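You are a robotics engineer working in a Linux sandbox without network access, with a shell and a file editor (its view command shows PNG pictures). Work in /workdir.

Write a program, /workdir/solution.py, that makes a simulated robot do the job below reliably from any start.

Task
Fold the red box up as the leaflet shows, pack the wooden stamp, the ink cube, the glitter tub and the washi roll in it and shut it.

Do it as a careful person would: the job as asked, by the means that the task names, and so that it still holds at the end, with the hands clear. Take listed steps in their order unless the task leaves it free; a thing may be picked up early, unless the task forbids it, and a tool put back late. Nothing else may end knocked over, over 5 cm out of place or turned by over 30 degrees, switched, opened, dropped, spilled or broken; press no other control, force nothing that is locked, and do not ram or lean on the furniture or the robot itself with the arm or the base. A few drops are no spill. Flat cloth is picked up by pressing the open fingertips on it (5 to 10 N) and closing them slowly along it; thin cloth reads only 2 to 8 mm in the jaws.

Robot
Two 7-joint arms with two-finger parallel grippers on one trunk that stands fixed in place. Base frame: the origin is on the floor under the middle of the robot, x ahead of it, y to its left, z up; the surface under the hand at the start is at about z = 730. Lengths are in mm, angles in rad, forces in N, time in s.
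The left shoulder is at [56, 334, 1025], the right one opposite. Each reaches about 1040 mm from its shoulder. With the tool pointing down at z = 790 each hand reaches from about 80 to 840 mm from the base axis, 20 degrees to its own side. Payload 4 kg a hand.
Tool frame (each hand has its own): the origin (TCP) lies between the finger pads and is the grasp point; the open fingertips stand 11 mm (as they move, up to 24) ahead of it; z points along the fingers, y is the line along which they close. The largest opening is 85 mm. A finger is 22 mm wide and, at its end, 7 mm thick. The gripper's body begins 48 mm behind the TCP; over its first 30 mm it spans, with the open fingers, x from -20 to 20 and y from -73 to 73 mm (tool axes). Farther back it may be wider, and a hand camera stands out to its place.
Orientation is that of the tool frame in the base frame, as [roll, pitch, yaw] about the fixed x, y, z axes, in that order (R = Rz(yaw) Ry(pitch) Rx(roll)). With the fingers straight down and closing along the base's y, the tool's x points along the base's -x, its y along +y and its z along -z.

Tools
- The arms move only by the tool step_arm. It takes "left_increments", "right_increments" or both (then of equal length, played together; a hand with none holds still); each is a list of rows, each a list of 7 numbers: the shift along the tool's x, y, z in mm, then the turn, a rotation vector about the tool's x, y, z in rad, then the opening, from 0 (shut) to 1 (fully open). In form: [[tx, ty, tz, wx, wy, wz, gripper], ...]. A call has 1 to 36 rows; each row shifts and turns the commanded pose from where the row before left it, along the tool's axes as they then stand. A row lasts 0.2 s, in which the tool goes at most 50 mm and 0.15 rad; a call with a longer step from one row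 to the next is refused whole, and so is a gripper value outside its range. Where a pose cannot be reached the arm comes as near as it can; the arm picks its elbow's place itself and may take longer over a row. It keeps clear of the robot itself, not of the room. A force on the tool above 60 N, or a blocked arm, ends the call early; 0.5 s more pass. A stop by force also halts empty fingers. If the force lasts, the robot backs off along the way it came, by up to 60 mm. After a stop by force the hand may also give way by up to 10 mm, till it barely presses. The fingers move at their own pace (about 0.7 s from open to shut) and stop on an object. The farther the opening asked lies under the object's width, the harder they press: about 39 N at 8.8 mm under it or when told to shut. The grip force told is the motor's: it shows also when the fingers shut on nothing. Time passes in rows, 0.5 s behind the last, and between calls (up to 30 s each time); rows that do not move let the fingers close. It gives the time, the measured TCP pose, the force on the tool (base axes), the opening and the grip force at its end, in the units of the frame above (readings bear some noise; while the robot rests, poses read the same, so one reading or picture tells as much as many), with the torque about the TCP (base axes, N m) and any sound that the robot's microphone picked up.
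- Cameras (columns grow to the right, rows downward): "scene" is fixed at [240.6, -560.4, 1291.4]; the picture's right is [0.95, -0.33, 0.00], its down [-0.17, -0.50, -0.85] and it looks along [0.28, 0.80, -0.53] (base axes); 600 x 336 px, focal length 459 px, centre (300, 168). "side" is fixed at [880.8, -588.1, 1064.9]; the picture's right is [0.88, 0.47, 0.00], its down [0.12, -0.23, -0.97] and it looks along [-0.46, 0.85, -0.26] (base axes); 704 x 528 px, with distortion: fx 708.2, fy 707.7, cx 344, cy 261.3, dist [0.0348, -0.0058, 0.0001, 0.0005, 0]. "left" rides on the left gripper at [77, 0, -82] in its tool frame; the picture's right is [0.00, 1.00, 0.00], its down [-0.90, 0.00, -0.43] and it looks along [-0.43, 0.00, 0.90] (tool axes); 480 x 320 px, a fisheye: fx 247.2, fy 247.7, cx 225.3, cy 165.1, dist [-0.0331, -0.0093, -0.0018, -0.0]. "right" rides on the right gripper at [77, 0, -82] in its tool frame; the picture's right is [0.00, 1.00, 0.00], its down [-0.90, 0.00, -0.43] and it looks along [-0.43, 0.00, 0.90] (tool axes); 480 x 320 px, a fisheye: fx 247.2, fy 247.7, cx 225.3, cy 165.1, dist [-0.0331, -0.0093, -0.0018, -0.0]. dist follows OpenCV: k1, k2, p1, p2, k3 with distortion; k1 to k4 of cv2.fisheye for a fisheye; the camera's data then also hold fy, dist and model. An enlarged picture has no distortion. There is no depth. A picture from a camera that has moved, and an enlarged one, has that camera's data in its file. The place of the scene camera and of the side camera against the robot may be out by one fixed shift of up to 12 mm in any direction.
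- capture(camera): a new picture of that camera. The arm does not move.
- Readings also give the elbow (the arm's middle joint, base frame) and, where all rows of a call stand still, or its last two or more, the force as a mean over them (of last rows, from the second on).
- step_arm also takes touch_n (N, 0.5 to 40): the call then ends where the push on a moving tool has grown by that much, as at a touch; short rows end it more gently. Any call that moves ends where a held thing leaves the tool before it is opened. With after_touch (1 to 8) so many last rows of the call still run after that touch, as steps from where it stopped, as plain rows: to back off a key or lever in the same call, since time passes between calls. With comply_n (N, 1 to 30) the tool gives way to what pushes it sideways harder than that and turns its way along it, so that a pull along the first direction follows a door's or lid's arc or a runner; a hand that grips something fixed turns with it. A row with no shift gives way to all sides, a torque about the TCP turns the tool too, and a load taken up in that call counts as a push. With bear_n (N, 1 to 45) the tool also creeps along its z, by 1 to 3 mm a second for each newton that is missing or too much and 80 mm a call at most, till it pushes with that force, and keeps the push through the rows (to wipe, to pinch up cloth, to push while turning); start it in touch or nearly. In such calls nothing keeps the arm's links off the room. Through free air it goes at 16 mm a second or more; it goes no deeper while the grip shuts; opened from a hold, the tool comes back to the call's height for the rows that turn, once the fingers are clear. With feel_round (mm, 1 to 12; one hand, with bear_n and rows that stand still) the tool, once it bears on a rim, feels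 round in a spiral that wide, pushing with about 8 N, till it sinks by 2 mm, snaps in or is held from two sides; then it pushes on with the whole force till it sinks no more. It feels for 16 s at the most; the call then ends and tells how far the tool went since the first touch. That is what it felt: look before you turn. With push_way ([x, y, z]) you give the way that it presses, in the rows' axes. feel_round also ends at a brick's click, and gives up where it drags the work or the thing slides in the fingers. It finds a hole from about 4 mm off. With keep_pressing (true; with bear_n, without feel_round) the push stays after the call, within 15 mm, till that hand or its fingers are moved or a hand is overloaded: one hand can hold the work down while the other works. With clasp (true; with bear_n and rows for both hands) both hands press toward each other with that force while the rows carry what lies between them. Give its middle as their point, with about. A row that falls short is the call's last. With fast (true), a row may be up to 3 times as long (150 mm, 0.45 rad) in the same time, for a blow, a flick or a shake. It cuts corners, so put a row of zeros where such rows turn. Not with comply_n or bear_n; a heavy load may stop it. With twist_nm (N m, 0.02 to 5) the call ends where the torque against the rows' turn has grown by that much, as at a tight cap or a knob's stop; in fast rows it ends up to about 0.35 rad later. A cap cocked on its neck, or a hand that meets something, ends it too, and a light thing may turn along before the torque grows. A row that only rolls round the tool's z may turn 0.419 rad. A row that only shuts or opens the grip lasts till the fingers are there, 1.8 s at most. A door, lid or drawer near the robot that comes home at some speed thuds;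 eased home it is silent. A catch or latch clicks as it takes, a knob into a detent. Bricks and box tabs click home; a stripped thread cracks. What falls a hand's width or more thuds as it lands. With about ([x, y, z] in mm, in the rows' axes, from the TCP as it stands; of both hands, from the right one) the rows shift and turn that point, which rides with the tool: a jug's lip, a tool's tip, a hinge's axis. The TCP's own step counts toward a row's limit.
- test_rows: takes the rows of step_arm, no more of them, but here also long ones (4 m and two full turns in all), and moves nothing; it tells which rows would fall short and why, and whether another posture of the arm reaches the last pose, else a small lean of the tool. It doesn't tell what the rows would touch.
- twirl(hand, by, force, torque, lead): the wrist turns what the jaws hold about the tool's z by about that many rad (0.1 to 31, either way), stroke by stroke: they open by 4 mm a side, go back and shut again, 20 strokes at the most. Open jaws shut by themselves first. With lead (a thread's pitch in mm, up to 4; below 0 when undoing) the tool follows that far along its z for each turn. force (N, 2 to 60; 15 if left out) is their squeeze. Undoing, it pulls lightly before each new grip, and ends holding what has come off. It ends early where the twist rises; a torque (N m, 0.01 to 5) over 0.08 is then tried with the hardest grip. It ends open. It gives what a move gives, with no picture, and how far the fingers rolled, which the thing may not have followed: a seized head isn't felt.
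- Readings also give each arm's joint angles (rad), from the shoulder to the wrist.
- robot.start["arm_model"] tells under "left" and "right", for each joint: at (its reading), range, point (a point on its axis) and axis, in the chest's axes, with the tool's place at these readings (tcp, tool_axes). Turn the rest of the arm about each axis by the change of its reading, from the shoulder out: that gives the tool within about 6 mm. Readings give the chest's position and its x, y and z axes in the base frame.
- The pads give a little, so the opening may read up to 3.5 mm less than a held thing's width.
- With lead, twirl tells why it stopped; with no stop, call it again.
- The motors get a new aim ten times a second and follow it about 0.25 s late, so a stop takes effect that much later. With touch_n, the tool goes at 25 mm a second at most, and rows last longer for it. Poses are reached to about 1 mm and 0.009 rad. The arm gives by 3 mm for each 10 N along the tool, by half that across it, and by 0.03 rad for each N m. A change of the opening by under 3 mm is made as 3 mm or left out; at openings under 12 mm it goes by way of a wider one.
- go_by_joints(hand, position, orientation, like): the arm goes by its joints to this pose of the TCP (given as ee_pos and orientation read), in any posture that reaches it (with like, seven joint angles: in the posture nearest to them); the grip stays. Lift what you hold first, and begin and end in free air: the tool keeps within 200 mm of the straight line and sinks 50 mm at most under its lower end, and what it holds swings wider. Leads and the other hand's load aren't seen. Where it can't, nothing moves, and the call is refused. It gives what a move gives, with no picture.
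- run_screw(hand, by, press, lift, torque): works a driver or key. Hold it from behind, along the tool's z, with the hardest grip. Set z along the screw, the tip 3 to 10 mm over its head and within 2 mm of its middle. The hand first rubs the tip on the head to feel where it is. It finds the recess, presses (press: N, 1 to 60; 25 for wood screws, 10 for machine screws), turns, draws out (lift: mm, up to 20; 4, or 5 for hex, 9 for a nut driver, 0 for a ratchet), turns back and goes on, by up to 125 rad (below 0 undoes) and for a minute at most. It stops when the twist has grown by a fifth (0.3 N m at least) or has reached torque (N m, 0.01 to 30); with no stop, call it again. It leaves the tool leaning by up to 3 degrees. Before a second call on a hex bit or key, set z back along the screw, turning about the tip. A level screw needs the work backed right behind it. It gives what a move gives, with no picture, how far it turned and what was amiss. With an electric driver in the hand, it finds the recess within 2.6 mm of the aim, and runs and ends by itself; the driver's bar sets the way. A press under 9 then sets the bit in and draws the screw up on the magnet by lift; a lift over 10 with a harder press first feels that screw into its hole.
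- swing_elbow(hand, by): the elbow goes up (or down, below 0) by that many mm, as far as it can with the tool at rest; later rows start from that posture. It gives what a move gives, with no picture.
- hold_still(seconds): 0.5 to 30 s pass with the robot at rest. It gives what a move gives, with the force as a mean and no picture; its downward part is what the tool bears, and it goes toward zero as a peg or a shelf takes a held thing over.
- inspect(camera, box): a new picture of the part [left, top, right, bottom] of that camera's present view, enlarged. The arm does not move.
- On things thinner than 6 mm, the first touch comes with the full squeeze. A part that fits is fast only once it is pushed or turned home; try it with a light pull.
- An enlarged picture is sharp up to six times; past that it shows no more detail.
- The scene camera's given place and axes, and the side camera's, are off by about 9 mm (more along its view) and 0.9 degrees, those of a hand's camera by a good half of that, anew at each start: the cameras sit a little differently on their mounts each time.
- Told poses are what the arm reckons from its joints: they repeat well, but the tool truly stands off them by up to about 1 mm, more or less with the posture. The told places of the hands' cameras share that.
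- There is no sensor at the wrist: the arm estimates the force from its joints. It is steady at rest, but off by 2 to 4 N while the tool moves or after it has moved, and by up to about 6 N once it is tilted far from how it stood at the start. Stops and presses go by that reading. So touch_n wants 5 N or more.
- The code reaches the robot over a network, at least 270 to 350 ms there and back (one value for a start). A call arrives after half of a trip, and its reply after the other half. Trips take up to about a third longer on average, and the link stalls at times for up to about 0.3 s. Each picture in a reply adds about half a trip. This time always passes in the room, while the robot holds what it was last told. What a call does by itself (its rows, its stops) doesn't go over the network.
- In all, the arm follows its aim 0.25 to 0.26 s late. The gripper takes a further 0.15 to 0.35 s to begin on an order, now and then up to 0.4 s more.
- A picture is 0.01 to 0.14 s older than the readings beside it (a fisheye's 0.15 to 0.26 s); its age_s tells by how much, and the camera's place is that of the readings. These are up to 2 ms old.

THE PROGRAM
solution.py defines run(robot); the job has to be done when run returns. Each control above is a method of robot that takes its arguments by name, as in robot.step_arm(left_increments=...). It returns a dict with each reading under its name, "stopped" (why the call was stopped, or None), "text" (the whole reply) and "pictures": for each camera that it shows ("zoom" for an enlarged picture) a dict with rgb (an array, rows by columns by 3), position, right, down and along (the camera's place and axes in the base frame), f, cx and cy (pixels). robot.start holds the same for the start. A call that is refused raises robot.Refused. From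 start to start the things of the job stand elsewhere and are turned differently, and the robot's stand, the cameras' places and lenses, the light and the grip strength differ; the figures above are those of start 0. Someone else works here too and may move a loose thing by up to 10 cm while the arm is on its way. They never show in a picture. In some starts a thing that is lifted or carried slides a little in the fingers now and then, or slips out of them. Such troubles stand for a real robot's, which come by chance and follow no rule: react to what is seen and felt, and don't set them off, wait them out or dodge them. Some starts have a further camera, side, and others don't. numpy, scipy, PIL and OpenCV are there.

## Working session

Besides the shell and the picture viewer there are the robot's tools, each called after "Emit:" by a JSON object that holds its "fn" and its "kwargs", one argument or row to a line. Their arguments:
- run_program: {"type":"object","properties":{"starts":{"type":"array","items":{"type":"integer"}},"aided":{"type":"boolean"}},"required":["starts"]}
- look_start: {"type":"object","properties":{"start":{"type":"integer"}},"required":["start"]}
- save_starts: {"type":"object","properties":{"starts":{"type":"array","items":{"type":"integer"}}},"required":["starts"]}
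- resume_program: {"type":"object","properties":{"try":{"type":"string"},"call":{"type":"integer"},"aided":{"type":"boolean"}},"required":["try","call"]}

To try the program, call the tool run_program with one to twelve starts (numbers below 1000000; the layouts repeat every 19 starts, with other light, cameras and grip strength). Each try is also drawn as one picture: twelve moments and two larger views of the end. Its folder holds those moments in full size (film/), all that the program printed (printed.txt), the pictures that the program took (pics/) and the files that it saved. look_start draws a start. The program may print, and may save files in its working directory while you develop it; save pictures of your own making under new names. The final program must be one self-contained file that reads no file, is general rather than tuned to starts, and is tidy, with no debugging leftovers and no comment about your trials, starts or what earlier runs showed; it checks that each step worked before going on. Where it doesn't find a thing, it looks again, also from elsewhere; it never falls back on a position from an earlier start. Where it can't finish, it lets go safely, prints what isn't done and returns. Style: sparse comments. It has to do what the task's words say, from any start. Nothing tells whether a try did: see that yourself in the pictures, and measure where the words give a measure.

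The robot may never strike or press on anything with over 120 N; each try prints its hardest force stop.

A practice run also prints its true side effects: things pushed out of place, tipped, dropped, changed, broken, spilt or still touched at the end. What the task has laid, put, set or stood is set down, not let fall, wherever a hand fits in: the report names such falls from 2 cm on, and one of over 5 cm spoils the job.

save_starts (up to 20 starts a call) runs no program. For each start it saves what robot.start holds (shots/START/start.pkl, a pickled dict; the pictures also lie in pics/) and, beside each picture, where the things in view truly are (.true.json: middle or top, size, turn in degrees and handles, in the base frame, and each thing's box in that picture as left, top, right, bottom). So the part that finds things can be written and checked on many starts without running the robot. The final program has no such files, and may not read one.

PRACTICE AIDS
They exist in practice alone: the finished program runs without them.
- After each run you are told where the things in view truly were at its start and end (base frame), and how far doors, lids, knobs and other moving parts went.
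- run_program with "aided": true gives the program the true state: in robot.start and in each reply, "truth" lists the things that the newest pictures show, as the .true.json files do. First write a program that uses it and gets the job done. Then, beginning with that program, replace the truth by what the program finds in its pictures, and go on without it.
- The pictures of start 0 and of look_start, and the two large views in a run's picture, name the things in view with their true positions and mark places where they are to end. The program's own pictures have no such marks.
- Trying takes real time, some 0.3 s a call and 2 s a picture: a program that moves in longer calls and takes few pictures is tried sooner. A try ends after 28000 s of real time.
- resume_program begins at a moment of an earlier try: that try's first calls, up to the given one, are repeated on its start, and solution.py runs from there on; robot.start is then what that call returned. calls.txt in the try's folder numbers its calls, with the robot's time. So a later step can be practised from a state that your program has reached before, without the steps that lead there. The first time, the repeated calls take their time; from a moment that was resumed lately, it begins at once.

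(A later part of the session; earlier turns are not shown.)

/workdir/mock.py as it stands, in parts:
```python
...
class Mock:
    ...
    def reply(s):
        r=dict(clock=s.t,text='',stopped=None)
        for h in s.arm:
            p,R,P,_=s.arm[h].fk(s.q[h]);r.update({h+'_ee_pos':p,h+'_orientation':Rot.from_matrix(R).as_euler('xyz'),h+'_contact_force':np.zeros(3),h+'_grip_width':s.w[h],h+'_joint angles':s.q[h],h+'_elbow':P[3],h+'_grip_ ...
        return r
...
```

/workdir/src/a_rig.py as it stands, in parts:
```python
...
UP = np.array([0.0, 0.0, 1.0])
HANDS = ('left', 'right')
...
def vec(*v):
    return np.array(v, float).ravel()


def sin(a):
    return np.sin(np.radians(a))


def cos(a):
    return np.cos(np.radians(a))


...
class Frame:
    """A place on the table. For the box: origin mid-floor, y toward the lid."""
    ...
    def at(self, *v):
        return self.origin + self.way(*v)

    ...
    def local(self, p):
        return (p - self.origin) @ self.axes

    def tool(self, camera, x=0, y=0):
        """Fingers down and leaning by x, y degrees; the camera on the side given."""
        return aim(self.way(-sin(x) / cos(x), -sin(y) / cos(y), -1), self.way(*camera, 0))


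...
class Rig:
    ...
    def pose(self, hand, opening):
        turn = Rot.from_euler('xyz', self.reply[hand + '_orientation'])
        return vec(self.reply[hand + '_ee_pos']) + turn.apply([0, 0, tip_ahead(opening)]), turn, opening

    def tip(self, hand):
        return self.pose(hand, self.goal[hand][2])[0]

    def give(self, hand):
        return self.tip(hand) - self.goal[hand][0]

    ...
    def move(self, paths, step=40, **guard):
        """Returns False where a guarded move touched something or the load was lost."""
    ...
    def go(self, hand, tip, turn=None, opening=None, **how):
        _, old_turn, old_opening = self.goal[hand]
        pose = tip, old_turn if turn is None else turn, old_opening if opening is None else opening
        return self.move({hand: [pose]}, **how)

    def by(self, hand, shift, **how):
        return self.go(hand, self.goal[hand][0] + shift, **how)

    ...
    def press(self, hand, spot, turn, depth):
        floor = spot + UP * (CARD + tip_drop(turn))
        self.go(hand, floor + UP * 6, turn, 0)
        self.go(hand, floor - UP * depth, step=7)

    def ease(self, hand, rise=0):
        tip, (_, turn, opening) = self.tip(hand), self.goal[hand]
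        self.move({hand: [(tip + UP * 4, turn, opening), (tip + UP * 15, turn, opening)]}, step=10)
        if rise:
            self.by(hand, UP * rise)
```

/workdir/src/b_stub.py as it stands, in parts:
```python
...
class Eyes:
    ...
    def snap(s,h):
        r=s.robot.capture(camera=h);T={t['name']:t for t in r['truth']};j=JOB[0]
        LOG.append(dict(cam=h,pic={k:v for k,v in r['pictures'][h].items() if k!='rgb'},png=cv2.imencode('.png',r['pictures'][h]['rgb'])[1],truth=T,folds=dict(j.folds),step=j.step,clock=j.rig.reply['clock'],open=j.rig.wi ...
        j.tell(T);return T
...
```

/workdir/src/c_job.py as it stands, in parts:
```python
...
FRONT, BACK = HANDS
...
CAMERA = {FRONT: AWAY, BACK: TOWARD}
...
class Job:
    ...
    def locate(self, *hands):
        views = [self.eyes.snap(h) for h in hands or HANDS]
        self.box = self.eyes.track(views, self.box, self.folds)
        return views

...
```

Emit:
{"fn": "run_program", "kwargs": {
  "starts": [0,9,11],
  "aided": true
}}

```text
start 0: the program ran to its end; ended at 242 s after 125 calls; force stops 0; side effects: kitbox is still touched; picture: runs/037_start0/film.png
truly, at the start (base frame, mm): red box middle [486.0, 173.0, 731.0], turned 177.0 degrees; wooden stamp middle [658.0, -48.0, 740.0], turned -124.0 degrees; red box inside top [486.0, 171.0, 733.0], turned 177.0 degrees; ink cube middle [593.0, -132.0, 739.0], turned -83.0 degrees; glitter tub middle [643.0, 343.0, 741.0], turned -142.0 degrees; washi roll middle [588.0, 46.0, 743.0], turned -158.0 degrees; red box lid flap middle [473.0, -99.0, 731.0], turned to 0.0 degrees (shut 90.0, open 0.0); red box inner wall middle [493.0, 323.0, 731.0], turned to -0.0 degrees (shut 90.0, open 0.0); red box lid middle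 [477.0, -13.0, 731.0], turned to 0.0 degrees (shut 90.0, open 0.0); red box wall top middle [492.0, 296.0, 731.0], turned to -0.0 degrees (shut 90.0, open 0.0); red box right lid wing middle [382.0, -12.0, 731.0], turned to 0.0 degrees (shut 90.0, open 0.0); red box front wall middle [491.0, 268.0, 731.0], turned to -0.0 degrees (shut 90.0, open 0.0); red box left lid wing middle [572.0, -21.0, 731.0], turned to -0.0 degrees (shut 90.0, open 0.0); red box left front ear middle [596.0, 265.0, 731.0], turned to -0.0 degrees (shut 90.0, open 0.0); red box right front ear middle [385.0, 275.0, 731.0], turned to -0.0 degrees (shut 90.0, open 0.0); red box back wall middle [482.0, 77.0, 731.0], turned to -0.0 degrees (shut 90.0, open 0.0)
truly, at the end (base frame, mm): red box middle [499.0, -45.0, 731.0], turned 180.0 degrees; wooden stamp middle [582.0, -400.0, 740.0], turned -157.0 degrees; red box inside top [499.0, -46.0, 733.0], turned 180.0 degrees; ink cube middle [642.0, -340.0, 739.0], turned -116.0 degrees; glitter tub middle [643.0, 343.0, 741.0], turned -142.0 degrees; washi roll middle [417.0, -415.0, 740.0], turned 154.0 degrees; red box left side middle [605.0, -45.0, 732.0], turned to 0.0 degrees (shut 90.0, open 0.0); red box right side middle [394.0, -44.0, 732.0], turned to 0.1 degrees (shut 90.0, open 0.0); red box front wall middle [500.0, 51.0, 732.0], turned to 0.0 degrees (shut 90.0, open 0.0); red box back wall middle [499.0, -140.0, 732.0], turned to 0.0 degrees (shut 90.0, open 0.0); red box left front ear middle [605.0, 53.0, 732.0], turned to 0.0 degrees (shut 90.0, open 0.0); red box left back ear middle [605.0, -140.0, 732.0], turned to 0.0 degrees (shut 90.0, open 0.0); red box wall top middle [500.0, 79.0, 732.0], turned to -0.0 degrees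 (shut 90.0, open 0.0); red box right front ear middle [394.0, 53.0, 732.0], turned to 0.0 degrees (shut 90.0, open 0.0); red box right back ear middle [394.0, -140.0, 732.0], turned to 0.0 degrees (shut 90.0, open 0.0); red box inner wall middle [500.0, 105.0, 732.0], turned to -0.0 degrees (shut 90.0, open 0.0)
truly, parts that move: red box lid flap turns from 90 (shut) to 0 (open) degrees: 0 at the start, 0 to 0 on the way, -0 at the end; red box inner wall turns from 90 (shut) to 0 (open) degrees: -0 at the start, -0 to -0 on the way, -0 at the end; red box lid turns from 90 (shut) to 0 (open) degrees: 0 at the start, 0 to 0 on the way, 0 at the end; red box wall top turns from 90 (shut) to 0 (open) degrees: -0 at the start, -0 to -0 on the way, -0 at the end; red box right lid wing turns from 90 (shut) to 0 (open) degrees: 0 at the start, 0 to 0 on the way, 0 at the end; red box front wall turns from 90 (shut) to 0 (open) degrees: -0 at the start, -0 to -0 on the way, 0 at the end; red box left lid wing turns from 90 (shut) to 0 (open) degrees: -0 at the start, -0 to -0 on the way, 0 at the end; red box left front ear turns from 90 (shut) to 0 (open) degrees: -0 at the start, -0 to -0 on the way, 0 at the end

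== find_all t=0 box(486,173,177) 
== lay_blank t=6 | park ink cube right [593,-132,730] [641,-340,730] | gripped ink r 13.6 0.0 34 34.0 18.7 | down 34.0 [1,0,2] | park wooden stamp right [658,-48,730] [581,-400,730] | gripped woo r 59.4 0.0 36 36.0 18.4 | down 36.0 [0,0,3] | park washi roll right [588,46,730] [416,-415,730] | gripped was r 45 0.0 42 40.8 11.5 | down 40.8 [0,0,0] box(496,-14,178) box(491,-41,179) 
== calibrate t=133 
== fold_sides t=205 | pry 7.1 -3.9 0.3 box(496,-43,179) | pry 9.9 -0.1 0.6 | pry 8.0 0.0 0.8 | pry 10.5 -0.5 1.2 Not done: a panel could not be lifted

end t=241

start 9: the program ran to its end; ended at 179 s after 82 calls; force stops 0; side effects: none; picture: runs/037_start9/film.png
truly, at the start (base frame, mm): red box middle [400.0, -18.0, 732.0], turned 26.0 degrees; wooden stamp middle [634.0, -118.0, 740.0], turned -117.0 degrees; red box inside top [400.0, -17.0, 733.0], turned 26.0 degrees; ink cube middle [662.0, 179.0, 739.0], turned -138.0 degrees; glitter tub middle [553.0, 283.0, 741.0], turned -158.0 degrees; washi roll middle [507.0, 183.0, 740.0], turned 65.0 degrees; red box inner wall middle [465.0, -153.0, 732.0], turned to 0.0 degrees (shut 90.0, open 0.0); red box wall top middle [454.0, -129.0, 732.0], turned to 0.0 degrees (shut 90.0, open 0.0); red box front wall middle [442.0, -104.0, 732.0], turned to -0.0 degrees (shut 90.0, open 0.0); red box right front ear middle [538.0, -60.0, 732.0], turned to -0.0 degrees (shut 90.0, open 0.0); red box left front ear middle [348.0, -152.0, 732.0], turned to -0.0 degrees (shut 90.0, open 0.0); red box right side middle [495.0, 28.0, 732.0], turned to -0.0 degrees (shut 90.0, open 0.0); red box right lid wing middle [404.0, 194.0, 731.0], turned to 0.0 degrees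 (shut 90.0, open 0.0); red box left side middle [305.0, -64.0, 732.0], turned to -0.0 degrees (shut 90.0, open 0.0); red box right back ear middle [454.0, 113.0, 732.0], turned to -0.0 degrees (shut 90.0, open 0.0); box leaflet middle [814.0, -30.0, 863.0], turned -91.0 degrees
truly, at the end (base frame, mm): red box middle [501.0, -139.0, 732.0], turned 42.0 degrees; wooden stamp middle [650.0, -325.0, 740.0], turned -137.0 degrees; red box inside top [499.0, -138.0, 733.0], turned 42.0 degrees; ink cube middle [662.0, 179.0, 739.0], turned -138.0 degrees; glitter tub middle [553.0, 283.0, 741.0], turned -158.0 degrees; washi roll middle [456.0, 275.0, 740.0], turned 75.0 degrees; red box back wall middle [436.0, -68.0, 732.0], turned to -0.0 degrees (shut 90.0, open 0.0); red box right back ear middle [515.0, 2.0, 732.0], turned to 0.1 degrees (shut 90.0, open 0.0); red box right side middle [579.0, -68.0, 732.0], turned to 0.0 degrees (shut 90.0, open 0.0); red box left back ear middle [358.0, -139.0, 732.0], turned to 0.0 degrees (shut 90.0, open 0.0); red box lid middle [376.0, -1.0, 732.0], turned to 0.0 degrees (shut 90.0, open 0.0); red box left side middle [422.0, -210.0, 732.0], turned to 0.0 degrees (shut 90.0, open 0.0); red box right lid wing middle [444.0, 65.0, 732.0], turned to 0.0 degrees (shut 90.0, open 0.0); red box front wall middle [565.0, -210.0, 732.0], turned to 0.0 degrees (shut 90.0, open 0.0); red box left lid wing middle [303.0, -63.0, 732.0], turned to 0.0 degrees (shut 90.0, open 0.0); red box wall top middle [583.0, -230.0, 732.0], turned to 0.0 degrees (shut 90.0, open 0.0)
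truly, parts that move: red box inner wall turns from 90 (shut) to 0 (open) degrees: 0 at the start, 0 to 0 on the way, 0 at the end; red box wall top turns from 90 (shut) to 0 (open) degrees: 0 at the start, 0 to 0 on the way, 0 at the end; red box front wall turns from 90 (shut) to 0 (open) degrees: -0 at the start, -0 to -0 on the way, 0 at the end; red box right front ear turns from 90 (shut) to 0 (open) degrees: -0 at the start, -0 to -0 on the way, 0 at the end; red box left front ear turns from 90 (shut) to 0 (open) degrees: -0 at the start, -0 to -0 on the way, 0 at the end; red box right side turns from 90 (shut) to 0 (open) degrees: -0 at the start, -0 to -0 on the way, 0 at the end; red box right lid wing turns from 90 (shut) to 0 (open) degrees: 0 at the start, 0 to 0 on the way, 0 at the end; red box left side turns from 90 (shut) to 0 (open) degrees: -0 at the start, -0 to -0 on the way, 0 at the end

== find_all t=0 box(400,-18,26) 
== lay_blank t=6 | park wooden stamp right [634,-118,730] [650,-325,730] | gripped woo r 47.5 0.0 36 36.1 20.3 | down 36.1 [0,0,2] | park washi roll left [507,183,730] [455,275,730] | gripped was l 45 0.0 42 40.3 9.2 | down 40.3 [1,0,2] box(470,-123,31) box(489,-139,35) box(495,-141,39) box(501,-139,42) Not done: the blank could not be laid straight

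end t=179

start 11: the program ran to its end; ended at 147 s after 78 calls; force stops 0; side effects: none; picture: runs/037_start11/film.png
truly, at the start (base frame, mm): red box middle [487.0, 1.0, 731.0], turned -149.0 degrees; wooden stamp middle [621.0, -169.0, 743.0], turned -174.0 degrees; red box inside top [488.0, 0.0, 733.0], turned -149.0 degrees; ink cube middle [694.0, 205.0, 739.0], turned -29.0 degrees; glitter tub middle [579.0, 205.0, 741.0], turned -166.0 degrees; washi roll middle [609.0, 276.0, 740.0], turned 50.0 degrees; red box back wall middle [536.0, -81.0, 731.0], turned to -0.0 degrees (shut 90.0, open 0.0); red box lid middle [583.0, -159.0, 731.0], turned to 0.0 degrees (shut 90.0, open 0.0); red box right back ear middle [446.0, -135.0, 731.0], turned to 0.0 degrees (shut 90.0, open 0.0); red box right lid wing middle [503.0, -210.0, 731.0], turned to 0.0 degrees (shut 90.0, open 0.0); red box left back ear middle [627.0, -26.0, 731.0], turned to 0.0 degrees (shut 90.0, open 0.0); red box left lid wing middle [666.0, -112.0, 731.0], turned to 0.0 degrees (shut 90.0, open 0.0); red box lid flap middle [627.0, -232.0, 731.0], turned to 0.0 degrees (shut 90.0, open 0.0); red box right side middle [397.0, -53.0, 731.0], turned to -0.0 degrees (shut 90.0, open 0.0); red box left side middle [578.0, 56.0, 731.0], turned to 0.0 degrees (shut 90.0, open 0.0); red box front wall middle [438.0, 83.0, 731.0], turned to -0.0 degrees (shut 90.0, open 0.0)
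truly, at the end (base frame, mm): red box middle [485.0, -44.0, 732.0], turned -163.0 degrees; wooden stamp middle [658.0, -340.0, 740.0], turned 154.0 degrees; red box inside top [485.0, -46.0, 733.0], turned -163.0 degrees; ink cube middle [694.0, 205.0, 739.0], turned -29.0 degrees; glitter tub middle [523.0, 305.0, 741.0], turned -156.0 degrees; washi roll middle [609.0, 276.0, 740.0], turned 50.0 degrees; red box back wall middle [513.0, -136.0, 732.0], turned to 0.0 degrees (shut 90.0, open 0.0); red box right side middle [384.0, -75.0, 732.0], turned to 0.0 degrees (shut 90.0, open 0.0); red box right back ear middle [412.0, -166.0, 732.0], turned to 0.0 degrees (shut 90.0, open 0.0); red box left side middle [586.0, -14.0, 732.0], turned to 0.0 degrees (shut 90.0, open 0.0); red box left back ear middle [613.0, -105.0, 732.0], turned to 0.0 degrees (shut 90.0, open 0.0); red box front wall middle [457.0, 47.0, 732.0], turned to 0.0 degrees (shut 90.0, open 0.0); red box lid middle [539.0, -223.0, 732.0], turned to -0.0 degrees (shut 90.0, open 0.0); red box wall top middle [449.0, 73.0, 732.0], turned to -0.0 degrees (shut 90.0, open 0.0); red box right front ear middle [355.0, 18.0, 732.0], turned to 0.0 degrees (shut 90.0, open 0.0); red box right lid wing middle [449.0, -253.0, 732.0], turned to 0.0 degrees (shut 90.0, open 0.0)
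truly, parts that move: red box back wall turns from 90 (shut) to 0 (open) degrees: -0 at the start, -0 to -0 on the way, 0 at the end; red box lid turns from 90 (shut) to 0 (open) degrees: 0 at the start, 0 to 0 on the way, -0 at the end; red box right back ear turns from 90 (shut) to 0 (open) degrees: 0 at the start, 0 to 0 on the way, 0 at the end; red box right lid wing turns from 90 (shut) to 0 (open) degrees: 0 at the start, 0 to 0 on the way, 0 at the end; red box left back ear turns from 90 (shut) to 0 (open) degrees: 0 at the start, 0 to 0 on the way, 0 at the end; red box left lid wing turns from 90 (shut) to 0 (open) degrees: 0 at the start, 0 to 0 on the way, 0 at the end; red box lid flap turns from 90 (shut) to 0 (open) degrees: 0 at the start, 0 to 0 on the way, 0 at the end; red box right side turns from 90 (shut) to 0 (open) degrees: -0 at the start, -0 to -0 on the way, 0 at the end

== find_all t=0 box(487,1,211) 
== lay_blank t=18 | park wooden stamp right [621,-169,730] [657,-340,730] | gripped woo r 10.3 0.0 46 46.0 17.4 | down 46.0 [0,0,0] | park glitter tub left [579,205,730] [522,305,730] | gripped gli l 45 0.0 40 40.0 16.2 | down 40.0 [0,0,3] box(487,-36,200) box(485,-41,198) Not done: the blank could not be laid straight

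end t=146
```

```bash
cd /workdir && ls runs/037_start0 runs/037_start9 && ls runs/037_start0/film | head -20 && cat pp.sh post.py mont.py && sed -n 1,140p runs/037_start0/calls.txt | cut -c1-170 | tail -50
```

```text
runs/037_start0:
calls.txt
film
film.png
log.pkl
pics
printed.txt
solution.py

runs/037_start9:
calls.txt
film
film.png
log.pkl
pics
printed.txt
solution.py
00_0s.png
01_17s.png
02_29s.png
03_50s.png
04_64s.png
05_81s.png
06_92s.png
07_122s.png
08_141s.png
09_181s.png
10_211s.png
11_242s.png
cat $(ls -d runs/$1*)/printed.txt | grep -v "^  ! stops so far: [0-9]*$" | sed "s/'//g; s/  */ /g; s/\[ /[/g; s/right /R/g; s/left /L/g; s/front ear/fe/g; s/back ear/be/g; s/front wall/FW/; s/inner wall/IW/; s/wall top/WT/; s/back wall/BW/; s/lid wing/wing/g; s/lid flap/flap/; s/\.0,/,/g" | cut -c1-${2:-220}
import pickle
from lib import *
s=pickle.load(open('shots/2/start.pkl','rb'))
def solve(h,p,R,swing,q0):
    a=Arm(s,h);q=A(q0,float)
    q=a.step(q,A(p,float),R.as_matrix(),n=40)
    def sw(q):
        P=a.fk(q)[2];u=unit(P[5]-P[1]);e=P[3]-P[1];e-=u*(e@u);up=unit(A([0,0,1])-u*u[2]);out=np.cross(up,u)*(1 if h=='left' else -1)
        return np.degrees(np.arctan2(e@out,e@up))
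    for i in range(200):
        J=a.fk(q)[3];n=np.linalg.svd(J)[2][-1]
        d=(sw(q+1e-3*n)-sw(q))/1e-3;q=q+n*np.clip((swing-sw(q))/d,-.05,.05);q=a.step(q,A(p,float),R.as_matrix(),n=3)
    return q,a.fk(q)[2][3]
if __name__=='__main__':
  np.set_printoptions(precision=2)
  for sw in (0,20,35,50):
    print(sw,*solve('left',[500,110,930],aim([0,0,-1],[1,0,0]),sw,[.5,.6,0,1.5,0,1,-.4]),*solve('right',[420,-110,930],aim([0,0,-1],[-1,0,0]),sw,[.8,.7,0,1.7,.2,.6,2]),*solve('right',[500,-110,930],aim([0,0,-1],[1,0,0]),sw,[-.5,.6,0,1.5,0,1,.4]))
  for k in range(19):
    t=pickle.load(open(f'shots/{k}/start.pkl','rb'));print(k,t['left_joint angles'],t['right_joint angles'],t['chest position'])
def sweep(h,poses,sws=(-45,-30,-15,0,15)):
    np.set_printoptions(precision=2);a=Arm(s,h)
    for sw in sws:
        p,R=poses[0];q,_=solve(h,p-R.apply([0,0,23]),R,sw,[.5,.6,0,1.5,0,1,-.4]);print(sw,q.round(2).tolist());o=[]
        for p,R in poses:
            q=a.follow(q,p-R.apply([0,0,23]),R.as_matrix());P=a.fk(q)[2];o.append(f'{P[3].round().astype(int)} q6={q[5]:.2f} q7={q[6]:.2f}')
        print('     ',' | '.join(o))
def lean(B,toward,deg,cam): return B.aim(-sin(deg)*A(toward)-cos(deg)*UP,cam)
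import cv2,numpy as np,sys
def mont(files,cols,out,scale=1.0):
    ims=[cv2.imread(f) if isinstance(f,str) else f for f in files]
    h=max(i.shape[0] for i in ims);w=max(i.shape[1] for i in ims)
    rows=(len(ims)+cols-1)//cols
    M=np.zeros((rows*h,cols*w,3),np.uint8)
    for k,i in enumerate(ims):
        M[k//cols*h:k//cols*h+i.shape[0],k%cols*w:k%cols*w+i.shape[1]]=i
    if scale!=1: M=cv2.resize(M,None,fx=scale,fy=scale,interpolation=cv2.INTER_AREA if scale<1 else cv2.INTER_CUBIC)
    cv2.imwrite(out,M)
if __name__=='__main__':
    mont(sys.argv[4:],int(sys.argv[2]),sys.argv[1],float(sys.argv[3]))
76 130.3 s step_arm
77 132.8 s step_arm
78 133.1 s capture
79 141.2 s go_by_joints
80 156.6 s go_by_joints
81 156.9 s capture
82 157.3 s capture
83 163.9 s go_by_joints
84 170.6 s go_by_joints
85 170.9 s capture
86 171.4 s capture
87 180.8 s go_by_joints
88 189.2 s go_by_joints
89 189.5 s capture
90 189.9 s capture
91 200.1 s go_by_joints
92 202.7 s go_by_joints
93 205.0 s step_arm
94 205.3 s capture
95 205.7 s capture
96 207.4 s step_arm
97 207.7 s capture
98 208.1 s capture
99 209.5 s step_arm
100 211.1 s step_arm
101 212.4 s step_arm
102 214.4 s step_arm
103 215.4 s step_arm
104 217.4 s step_arm
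105 218.6 s step_arm
106 218.9 s capture
107 219.3 s capture
108 220.8 s step_arm
109 222.8 s step_arm
110 224.8 s step_arm
111 226.1 s step_arm
112 226.4 s capture
113 226.9 s capture
114 228.4 s step_arm
115 230.4 s step_arm
116 232.4 s step_arm
117 233.6 s step_arm
118 233.8 s capture
119 234.3 s capture
120 235.8 s step_arm
121 238.0 s step_arm
122 240.0 s step_arm
123 241.3 s step_arm
124 241.6 s capture
125 242.1 s capture
```

View /workdir/runs/037_start9/film.png

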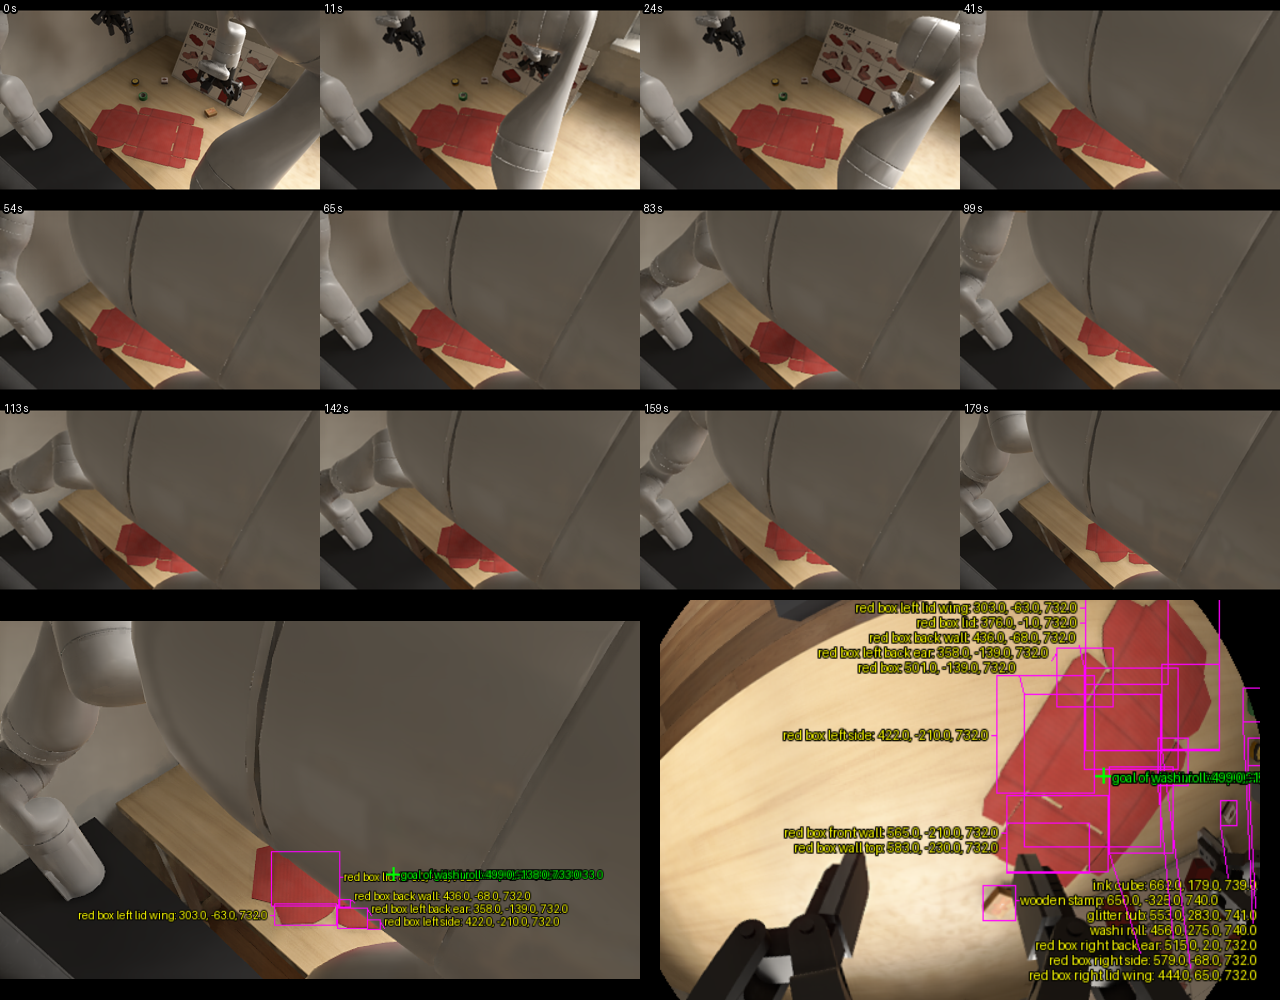

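```bash
cd /workdir && grep -h -i -o "pry[^|]*" runs/0[12]*/printed.txt runs/03[0-5]*/printed.txt | sort | uniq -c | sort -rn | head -30; grep -n "def pry" -A32 v/sol035.py | head -60; ls runs/037_start0/pics | tail -12
```

```text
      1 pry t=75 l: p=-99,-1,42 e=-2,-1,0 F=-5,-0,0 r: p=38,-0,5 e=3,-0,19 F=8,6,41
      1 pry t=73 l: p=[-97.7  -1.2  42.6] e=[-1.5 -1.2  0.9] F=[-5.  -0.7  1.6] w=0.0 r: p=[36.6 -0.6  4.9] e=[ 1.6 -0.6 19. ] F=[ 8.6  6.4 41.7] w=0.0
      1 pry t=70 l: p=[-96.8  -0.3  41.7] e=[-0.4 -0.3 -0. ] F=[-5.   0.6  0.8] w=0.0 r: p=[36.7 -0.1  4.7] e=[ 1.7 -0.1 18.9] F=[ 8.6  8.3 37.3] w=0.0
      1 pry t=444 l: p=1,165,5 e=-5,3,21 F=1,-3,26 r: p=-1,267,39 e=-1,4,7 F=2,7,14
      1 pry t=442 l: p=-0,165,5 e=-5,3,21 F=2,-2,25 r: p=-1,267,38 e=-1,5,7 F=2,8,15
      1 pry t=440 l: p=1,165,5 e=-4,3,21 F=1,-5,26 r: p=-1,266,39 e=-1,4,7 F=2,6,16
      1 pry t=440 l: p=1,165,5 e=-4,3,21 F=1,-3,26 r: p=-0,267,39 e=-0,5,7 F=1,6,16
      1 pry t=410 l: p=3,165,5 e=-5,3,21 F=1,-3,25 r: p=-91,216,33 e=-1,1,1 F=-4,-1,-0
      1 pry t=410 l: p=0,166,5 e=-4,3,21 F=3,-4,28 r: p=-93,215,32 e=-2,0,-0 F=-5,-0,-0
      1 pry t=409 l: p=2,166,5 e=-5,3,21 F=2,-3,24 r: p=-92,215,32 e=-2,-0,0 F=-5,-1,-1
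      1 pry t=407 l: p=3,166,5 e=-4,3,21 F=2,-4,26 r: p=-92,215,32 e=-2,0,1 F=-5,-1,1
      1 pry t=407 l: p=2,166,5 e=-4,3,21 F=1,-5,27 r: p=-99,217,40 e=-7,2,8 F=-10,1,10
      1 pry t=402 l: p=-5,169,5 e=-5,4,21 F=2,-5,29 r: p=-67,204,32 e=0,-1,-0 F=-1,-1,-1
      1 pry t=394 l: p=[-3.2 -7.7 13.2] e=[-3.2  4.3 26.4] F=[ 7.4 -0.2 48.2] w=0.0 r: p=[  0.3 233.1  74.7] e=[ 0.3  0.  -0.5] F=[-1.9 -0.3 -0.6] w=0.0
      1 pry t=384 l: p=-0,166,5 e=-5,3,21 F=3,-5,35 r: p=-93,214,35 e=-2,-1,3 F=-5,-1,2
      1 pry t=377 l: p=-2,162,5 e=-7,3,21 F=1,-3,26 r: p=93,207,31 e=1,0,0 F=2,-2,2
      1 pry t=376 l: p=-3,151,5 e=-5,3,21 F=2,-5,28 r: p=93,199,30 e=2,0,-1 F=2,-1,3
      1 pry t=375 l: p=-3,162,5 e=-7,2,21 F=2,-3,25 r: p=92,210,30 e=0,0,-1 F=2,-1,1
      1 pry t=374 l: p=-2,162,5 e=-6,3,21 F=2,-4,25 r: p=100,209,38 e=8,1,7 F=15,4,26
      1 pry t=374 l: p=-2,162,5 e=-5,2,21 F=2,-4,27 r: p=94,209,31 e=2,-0,0 F=3,-1,2
      1 pry t=37 l: p=-42,2,6 e=-7,2,20 F=-0,-3,31 r: p=95,0,42 e=2,0,0 F=4,-1,0
      1 pry t=366 l: p=-5,169,5 e=-5,4,21 F=2,-5,29 r: p=84,205,33 e=-1,-0,0 F=-0,-1,-1
      1 pry t=36 l: p=[-41.6   1.9   5.9] e=[-6.6  1.9 20.1] F=[ 0.3 -3.9 31.3] w=0.0 r: p=[95.4  0.5 41.6] e=[ 1.4  0.5 -0.1] F=[ 3.1 -0.8  1.8] w=0.0
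      1 pry t=356 l: p=[ -2.2 140.8   5. ] e=[-2.2  0.8 18.3] F=[  5.6 -10.4  26.6] w=0.0 r: p=[ -0.  269.6  38.6] e=[-0.   4.5  6.7] F=[-0.2  7.2 16.9] w=0.0
      1 pry t=350 l: p=-6,167,5 e=-6,2,21 F=2,-6,35 r: p=89,217,41 e=-1,2,9 F=6,6,19
      1 pry t=33 l: p=[-41.2   1.5   6. ] e=[-6.2  1.5 20.1] F=[-0.1 -3.4 32.9] w=0.0 r: p=[96.1  0.9 48.5] e=[1.7 0.9 6.8] F=[ 5.1  4.6 15.8] w=0.0
      1 pry t=316 l: p=[ 22.4 145.5   4.6] e=[ 0.4  3.5 18.7] F=[ 6.4 -6.4 26.6] w=0.0 r: p=[-95.2 217.9  31.4] e=[-2.8 -0.1 -0.4] F=[-5.2 -1.1  0.5] w=0.0
      1 pry t=316 l: p=-1,5,4 e=-1,0,19 F=6,-10,38 r: p=-2,279,33 e=-2,7,4 F=-1,10,9
      1 pry t=315 l: p=-1,6,4 e=-1,1,19 F=7,-7,37 r: p=0,251,29 e=0,0,0 F=-2,0,0
      1 pry t=296 l: p=0,5,4 e=-1,0,19 F=7,-9,36 r: p=-0,278,34 e=-0,6,5 F=2,11,9
157:def pry(g,B,w,edge,out,R,half,length,to):
158-    """friction lift; returns the hinge point as felt"""
159-    c=out*half+UP*low(R)
160-    for pre in (7,8,6,9):
161-        g.move({w:[(edge+c+out*9+UP*60,R,0),(edge+c+out*9+UP*5,R,0)]})
162-        g.move({w:[(edge+c+out*9-UP,R,0),(edge+c-out*(pre+2)-UP,R,0)]},step=5)
163-        for _ in range(0 if MOCK else 3):
164-            e=g.give(w)@out;print('   pre %.1f'%e,fmt(B.vec(g.force(w))),'at %.1f z %.1f'%((g.at(w)-edge-c)@out,g.at(w)[2]-730))
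165-            if e>pre-.7: break
166-            g.by(w,-out*max(2,(pre-e)*1.4),step=4)
167-        hinge=edge+out*((0 if MOCK else (g.at(w)-edge-c)@out)-length)
168-        r=length-pre-1
169-        def arc(a0,a1): g.move({w:[(hinge+c+out*r*cos(a)+UP*(r*sin(a)+np.interp(a,[0,15,90],[-1,1,2])),R,0) for a in np.linspace(a0,a1,int((a1-a0)/6)+1)]})
170-        arc(0,30);e=g.give(w)@out;print('   at30 %.1f'%e,fmt(B.vec(g.force(w))))
171-        if e>2 or MOCK: arc(30,to);return hinge
172-        g.by(w,UP*40);locate(g,B)
173-    raise RuntimeError('pry')
174-def crease(g,B,w,edge,out,R,length,to,wait=10,cam='scene',lifted=False,R2=None):
175-    half,wide=(11,11) if abs(R.apply([1,0,0])@out)>.7 else (7.5,13)
176-    k=length/48;R2=R2 or R
177-    if lifted: c=edge+out*(half-length);g.go(w,c+out*(length+16)+UP*70,R2)
178-    else:
179-        c=pry(g,B,w,edge,out,R,half,length,85)+out*half;g.say('pry',B);g.angles(cam)
180-        g.move({w:[(c+k*(out*r*cos(a)+UP*r*sin(a)),R,0) for a,r in ((70,42),(55,43),(40,46),(30,58))]})
181-    def at(a): return c+(out*(wide-half+length*cos(a))+UP*max(3,length*sin(a)-10) if a<90 else out*(length-10)*cos(a)+UP*(1.3+(length-10)*sin(a))),R2,0
182-    g.move({w:[(c+out*(length+14)+UP*8*k,R2,0)]+[at(a) for a in np.linspace(25,to,14)]});g.say('over',B);g.angles(cam)
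183-    g.r=g.robot.hold_still(seconds=wait)
184-    g.move({w:[at(a) for a in np.linspace(to,55,9)]+[(c+out*35+UP*90,R2,0)]})
185-def fold_side(g,B,s,to=146):
186-    w,h=(B.K,B.F) if s>0 else (B.F,B.K);R=tool(B,w);RH=tool(B,h,-s*12)
187-    g.move({w:[(B.p(s*148,0,90),R,0)],h:[(B.p(-s*38,0,90),RH,0)]})
188-    hold(g,B,h,-s*38,0,RH,[-s,0,0])
189-    crease(g,B,w,B.p(s*129.5,0,0),B.d(s,0,0),R,48,to);unhold(g,h)
138_left.json
138_left.png
139_right.json
139_right.png
144_left.json
144_left.png
145_right.json
145_right.png
151_left.json
151_left.png
152_right.json
152_right.png
```

View /workdir/runs/037_start0/film.png

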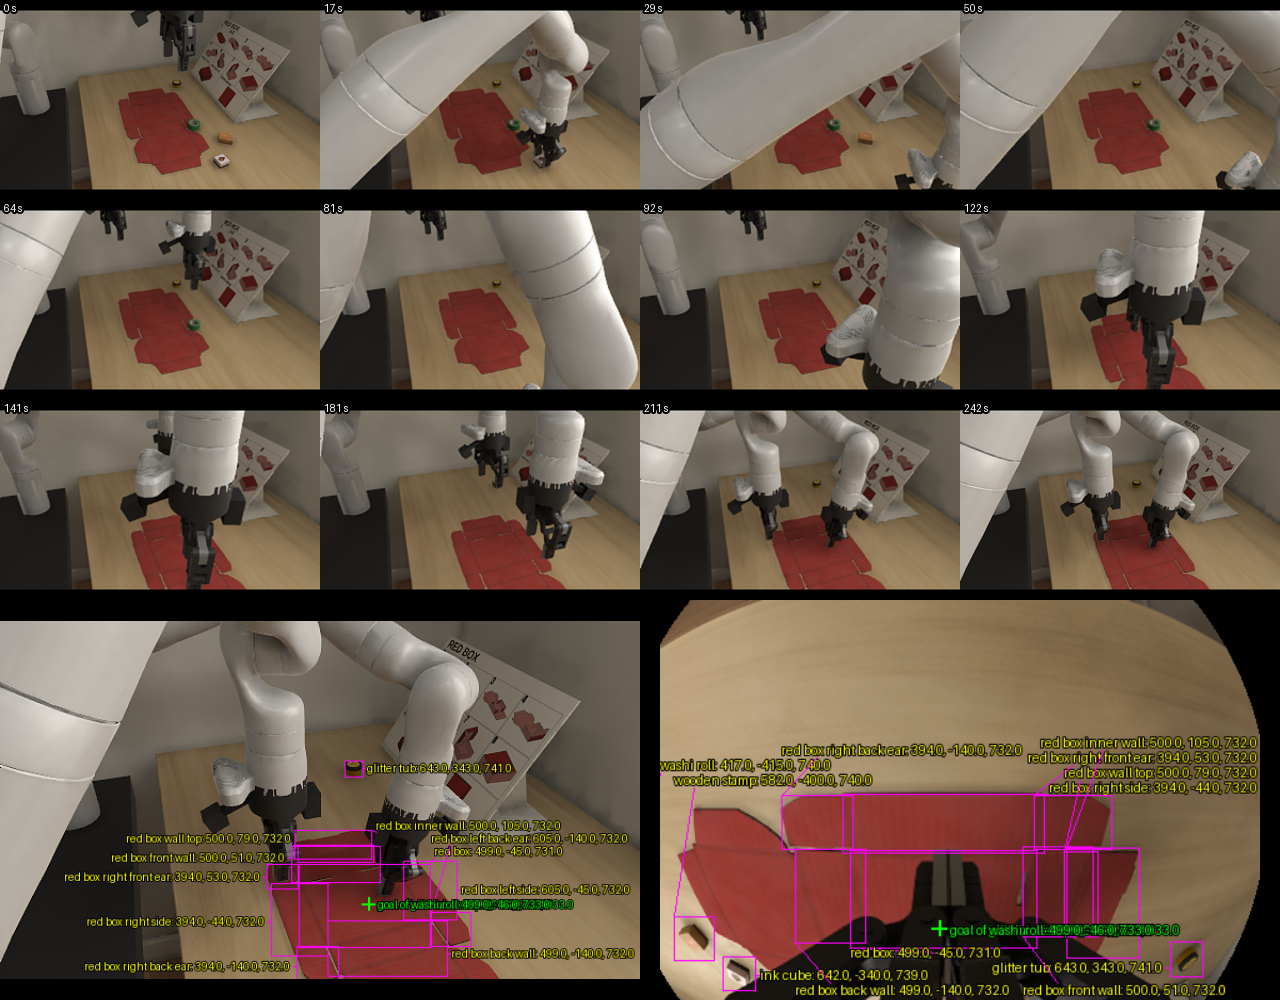

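```bash
cd /workdir && cat > mk.sh <<'E'
#!/bin/sh
# mk.sh [experiment file]
cat src/a_rig.py ${EYES:-src/b_stub.py} src/c_job.py src/d_dev.py $1 > solution.py && python -c "import ast;ast.parse(open('solution.py').read())"
E
chmod +x mk.sh; mkdir -p exp; cat > exp/e1.py <<'E'

def ang(j,h,name):
    T={t['name']:t for t in j.rig.robot.capture(camera=h)['truth']}
    return T.get('red box '+name,{}).get('now'), T.get('red box',{}).get('centre')
def run(robot):
    j=Job(robot);rig=j.rig;j.box=Frame(491,-41,179);j.locate()
    s=1;worker,holder=BACK,FRONT;box=j.box
    turn, leaning = box.tool(CAMERA[worker]), box.tool(CAMERA[holder], -s * 12)
    rig.goal={worker:(rig.tip(worker),turn,0),holder:(rig.tip(holder),leaning,0)}
    rig.goal={h:rig.pose(h,0) for h in HANDS}
    rig.move({worker: [(box.at(s * 148, 0, 90), turn, 0)], holder: [(box.at(-s * 38, 0, 90), leaning, 0)]})
    def say(tag,look=False):
        print('\n',tag,*[f"{h[0]}: p={box.local(rig.tip(h))} e={rig.give(h)@box.axes} F={vec(rig.reply[h+'_contact_force'])@box.axes}" for h in HANDS],ang(j,worker,'right side') if look else '',end='')
    rig.press(holder, box.at(-s * 37, 0, 0), leaning, 19);say('hold',True)
    way=box.way(1,0,0);rim=box.at(129.5,0,0);off=way*11
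    rig.move({worker:[(rim+off+way*9+UP*60,turn,0),(rim+off+way*9+UP*5,turn,0)]});say('above')
    for z in (1,0,-1,-2): rig.go(worker,rim+off+way*9+UP*z,step=5);say('z%d'%z)
    rig.go(worker,rim+off+way*9-UP,step=5)
    for x in (0,-3,-6,-9): rig.go(worker,rim+off+way*x-UP,step=5);say('x%d'%x,x==-9)
    for z in (0,1,2,3,4,5,7,9): rig.go(worker,rim+off-way*9+UP*z,step=5);say('lift%d'%z,True)
    rig.by(worker,UP*60);rig.ease(holder,60)
E
./mk.sh exp/e1.py
```

```text
(no output)
```

Emit:
{"fn": "resume_program", "kwargs": {
  "try": "037_start0",
  "call": 96,
  "aided": true
}}

```text
start 0: the program ran to its end; ended at 240 s after 36 calls; force stops 0; side effects: none; picture: runs/038_start0/film.png
truly, at the start (base frame, mm): red box middle [486.0, 173.0, 731.0], turned 177.0 degrees; wooden stamp middle [658.0, -48.0, 740.0], turned -124.0 degrees; red box inside top [486.0, 171.0, 733.0], turned 177.0 degrees; ink cube middle [593.0, -132.0, 739.0], turned -83.0 degrees; glitter tub middle [643.0, 343.0, 741.0], turned -142.0 degrees; washi roll middle [588.0, 46.0, 743.0], turned -158.0 degrees; red box lid flap middle [473.0, -99.0, 731.0], turned to 0.0 degrees (shut 90.0, open 0.0); red box inner wall middle [493.0, 323.0, 731.0], turned to -0.0 degrees (shut 90.0, open 0.0); red box lid middle [477.0, -13.0, 731.0], turned to 0.0 degrees (shut 90.0, open 0.0); red box wall top middle [492.0, 296.0, 731.0], turned to -0.0 degrees (shut 90.0, open 0.0); red box right lid wing middle [382.0, -12.0, 731.0], turned to 0.0 degrees (shut 90.0, open 0.0); red box front wall middle [491.0, 268.0, 731.0], turned to -0.0 degrees (shut 90.0, open 0.0); red box left lid wing middle [572.0, -21.0, 731.0], turned to -0.0 degrees (shut 90.0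, open 0.0); red box left front ear middle [596.0, 265.0, 731.0], turned to -0.0 degrees (shut 90.0, open 0.0); red box right front ear middle [385.0, 275.0, 731.0], turned to -0.0 degrees (shut 90.0, open 0.0); red box back wall middle [482.0, 77.0, 731.0], turned to -0.0 degrees (shut 90.0, open 0.0)
truly, at the end (base frame, mm): red box middle [496.0, -43.0, 732.0], turned 179.0 degrees; wooden stamp middle [582.0, -400.0, 740.0], turned -157.0 degrees; red box inside top [496.0, -45.0, 733.0], turned 179.0 degrees; ink cube middle [642.0, -340.0, 739.0], turned -116.0 degrees; glitter tub middle [643.0, 343.0, 741.0], turned -142.0 degrees; washi roll middle [417.0, -415.0, 740.0], turned 154.0 degrees; red box right side middle [390.0, -42.0, 732.0], turned to 0.2 degrees (shut 90.0, open 0.0); red box left side middle [602.0, -44.0, 732.0], turned to 0.0 degrees (shut 90.0, open 0.0); red box right front ear middle [392.0, 55.0, 732.0], turned to 0.0 degrees (shut 90.0, open 0.0); red box right back ear middle [390.0, -137.0, 732.0], turned to 0.0 degrees (shut 90.0, open 0.0); red box front wall middle [497.0, 53.0, 732.0], turned to 0.0 degrees (shut 90.0, open 0.0); red box back wall middle [495.0, -139.0, 732.0], turned to 0.0 degrees (shut 90.0, open 0.0); red box left back ear middle [601.0, -140.0, 732.0], turned to 0.0 degrees (shut 90.0, open 0.0); red box left front ear middle [603.0, 53.0, 732.0], turned to 0.0 degrees (shut 90.0, open 0.0); red box wall top middle [497.0, 80.0, 732.0], turned to -0.0 degrees (shut 90.0, open 0.0); red box inner wall middle [498.0, 107.0, 732.0], turned to -0.0 degrees (shut 90.0, open 0.0)
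truly, parts that move: red box lid flap turns from 90 (shut) to 0 (open) degrees: 0 at the start, 0 to 0 on the way, -0 at the end; red box inner wall turns from 90 (shut) to 0 (open) degrees: -0 at the start, -0 to -0 on the way, -0 at the end; red box lid turns from 90 (shut) to 0 (open) degrees: 0 at the start, 0 to 0 on the way, 0 at the end; red box wall top turns from 90 (shut) to 0 (open) degrees: -0 at the start, -0 to -0 on the way, -0 at the end; red box right lid wing turns from 90 (shut) to 0 (open) degrees: 0 at the start, 0 to 0 on the way, 0 at the end; red box front wall turns from 90 (shut) to 0 (open) degrees: -0 at the start, -0 to -0 on the way, 0 at the end; red box left lid wing turns from 90 (shut) to 0 (open) degrees: -0 at the start, -0 to -0 on the way, 0 at the end; red box left front ear turns from 90 (shut) to 0 (open) degrees: -0 at the start, -0 to -0 on the way, 0 at the end
: p=[-38.4   0.5   4.6] e=[-1.4  0.5 18.7] F=[ 9.3 -7.1 30.4] r: p=[149.2  -0.6   5.3] e=[-0.3 -0.6  0.3] F=[-0.9 -0.7  1.6] 
 z1 l: p=[-38.5   0.6   4.6] e=[-1.5  0.6 18.7] F=[ 8.9 -6.9 29.7] r: p=[148.2  -0.1   1.5] e=[-1.3 -0.1  0.5] F=[-0.1 -0.7  2.6] 
 z0 l: p=[-38.6   0.7   4.6] e=[-1.6  0.7 18.7] F=[ 8.7 -6.7 29.5] r: p=[148.8  -0.9   0.5] e=[-0.7 -0.9  0.5] F=[ 0.3 -0.8  0.5] 
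 z-1 l: p=[-38.7   0.8   4.6] e=[-1.7  0.8 18.7] F=[ 8.5 -6.6 29.4] r: p=[148.4  -0.9   0.3] e=[-1.1 -0.9  1.3] F=[ 1.1 -1.2  2.2] 
 z-2 l: p=[-38.7   0.8   4.6] e=[-1.7  0.8 18.7] F=[ 8.3 -6.3 29.4] r: p=[148.4  -0.9   0.2] e=[-1.1 -0.9  2.2] F=[ 0.5 -0.5  5.1] 
 x0 l: p=[-38.9   1.    4.7] e=[-1.9  1.  18.8] F=[ 8.  -6.1 29.2] r: p=[140.5  -0.5   0.3] e=[ 0.  -0.5  1.3] F=[2.9 0.3 3.8] 
 x-3 l: p=[-39.1   1.    4.7] e=[-2.1  1.  18.8] F=[ 7.6 -5.8 28.9] r: p=[138.9  -0.3   0.4] e=[ 1.4 -0.3  1.4] F=[ 5.4 -1.8  4.7] 
 x-6 l: p=[-39.7   1.3   4.7] e=[-2.7  1.3 18.8] F=[ 6.6 -5.3 28.4] r: p=[138.4  -0.2   0.2] e=[ 3.9 -0.2  1.2] F=[ 7.9 -0.4  5.8] 
 x-9 l: p=[-41.5   2.1   4.6] e=[-4.5  2.1 18.7] F=[ 3.1 -3.6 27. ] r: p=[136.7  -0.4   0.3] e=[ 5.2 -0.4  1.3] F=[10.6  0.1  6.7] (-0.0, [495.0, -43.0, 731.0])
 lift0 l: p=[-41.7   2.2   4.6] e=[-4.7  2.2 18.7] F=[ 2.8 -3.4 26.8] r: p=[136.5  -0.4   0.3] e=[ 5.  -0.4  0.3] F=[ 9.3 -0.8  3.5] (0.0, [495.0, -43.0, 731.0])
 lift1 l: p=[-41.8   2.2   4.6] e=[-4.8  2.2 18.7] F=[ 2.6 -3.3 26.6] r: p=[136.3  -0.3   0.3] e=[ 4.8 -0.3 -0.7] F=[ 9.1 -1.4  1.5] (0.0, [495.0, -43.0, 731.0])
 lift2 l: p=[-42.    2.3   4.6] e=[-5.   2.3 18.7] F=[ 2.4 -3.2 26.7] r: p=[135.9  -0.3   0.9] e=[ 4.4 -0.3 -1.1] F=[ 7.5 -1.6  0.4] (0.6, [496.0, -43.0, 731.0])
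 lift3 l: p=[-42.3   2.4   4.9] e=[-5.3  2.4 19. ] F=[ 2.2 -3.  26.5] r: p=[135.8  -0.1   1.4] e=[ 4.3 -0.1 -1.6] F=[ 7.5 -2.   0.2] (1.1, [496.0, -43.0, 731.0])
 lift4 l: p=[-42.5   2.4   4.9] e=[-5.5  2.4 19. ] F=[ 1.9 -2.9 26.3] r: p=[135.7   0.3   2.6] e=[ 4.2  0.3 -1.4] F=[ 7.7 -3.4 -0.4] (2.8, [496.0, -43.0, 731.0])
 lift5 l: p=[-42.6   2.4   4.9] e=[-5.6  2.4 19. ] F=[ 1.9 -2.7 26.3] r: p=[135.6   0.4   2.9] e=[ 4.1  0.4 -2.1] F=[ 7.7 -3.2 -0.3] (3.2, [496.0, -43.0, 731.0])
 lift7 l: p=[-42.7   2.5   4.9] e=[-5.7  2.5 19. ] F=[ 1.6 -2.7 26.2] r: p=[135.1   0.5   5.2] e=[ 3.6  0.5 -1.8] F=[ 7.4  0.3 -1.1] (5.7, [496.0, -43.0, 731.0])
 lift9 l: p=[-42.8   2.5   4.9] e=[-5.8  2.5 19. ] F=[ 1.4 -2.6 26.2] r: p=[134.9   0.5   7.7] e=[ 3.4  0.5 -1.3] F=[ 4.4 -1.8 -1.5] (7.6, [496.0, -43.0, 731.0])
```

```bash
cd /workdir && cat > exp/e1.py <<'E'

def ang(j,h,name):
    T={t['name']:t for t in j.rig.robot.capture(camera=h)['truth']}
    return T.get('red box '+name,{}).get('now'), T.get('red box',{}).get('centre')
def run(robot):
    j=Job(robot);rig=j.rig;j.box=Frame(491,-41,179);j.locate()
    s=1;worker,holder=BACK,FRONT;box=j.box
    turn, leaning = box.tool(CAMERA[worker]), box.tool(CAMERA[holder], -s * 12)
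    rig.goal={h:rig.pose(h,0) for h in HANDS}
    rig.move({worker: [(box.at(s * 148, 0, 90), turn, 0)], holder: [(box.at(-s * 38, 0, 90), leaning, 0)]})
    def say(tag,look=False):
        print('\n',tag,*[f"{h[0]}: e={rig.give(h)@box.axes} F={vec(rig.reply[h+'_contact_force'])@box.axes}" for h in HANDS[1:]],ang(j,worker,'right side') if look else '',end='')
    rig.press(holder, box.at(-s * 37, 0, 0), leaning, 19);hand=worker;length=48;squeeze=7
    way=box.way(1,0,0);rim=box.at(129.5,0,0);offset=way*11
    start = rim + offset + way * 9
    rig.move({hand: [(start + UP * 60, turn, 0), (start + UP * 5, turn, 0)]})
    rig.move({hand: [(start - UP, turn, 0), (start - UP - way * (squeeze + 11), turn, 0)]}, step=5)
    for _ in range(3):
        felt = rig.give(hand) @ way
        if felt > squeeze - 0.7: break
        rig.by(hand, -way * max(2, (squeeze - felt) * 1.4), step=4)
    hinge = rim + way * ((rig.tip(hand) - rim - offset) @ way - length);say('sq',True)
    radius = length - squeeze - 1
    def arc(first, last):
        rig.move({hand: [(hinge + offset + way * radius * cos(a)+ UP * (radius * sin(a) + np.interp(a, [0, 15, 90], [-1, 1, 2])), turn, 0) for a in np.linspace(first, last, int((last - first) / 6) + 1)]})
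    for a,b in ((0,30),(30,50),(50,70),(70,85)): arc(a,b);say(b,True);j.eyes.snap(holder)
    rig.by(worker,UP*60);say('off',True);rig.ease(holder,60)
E
./mk.sh exp/e1.py
```

```text
(no output)
```

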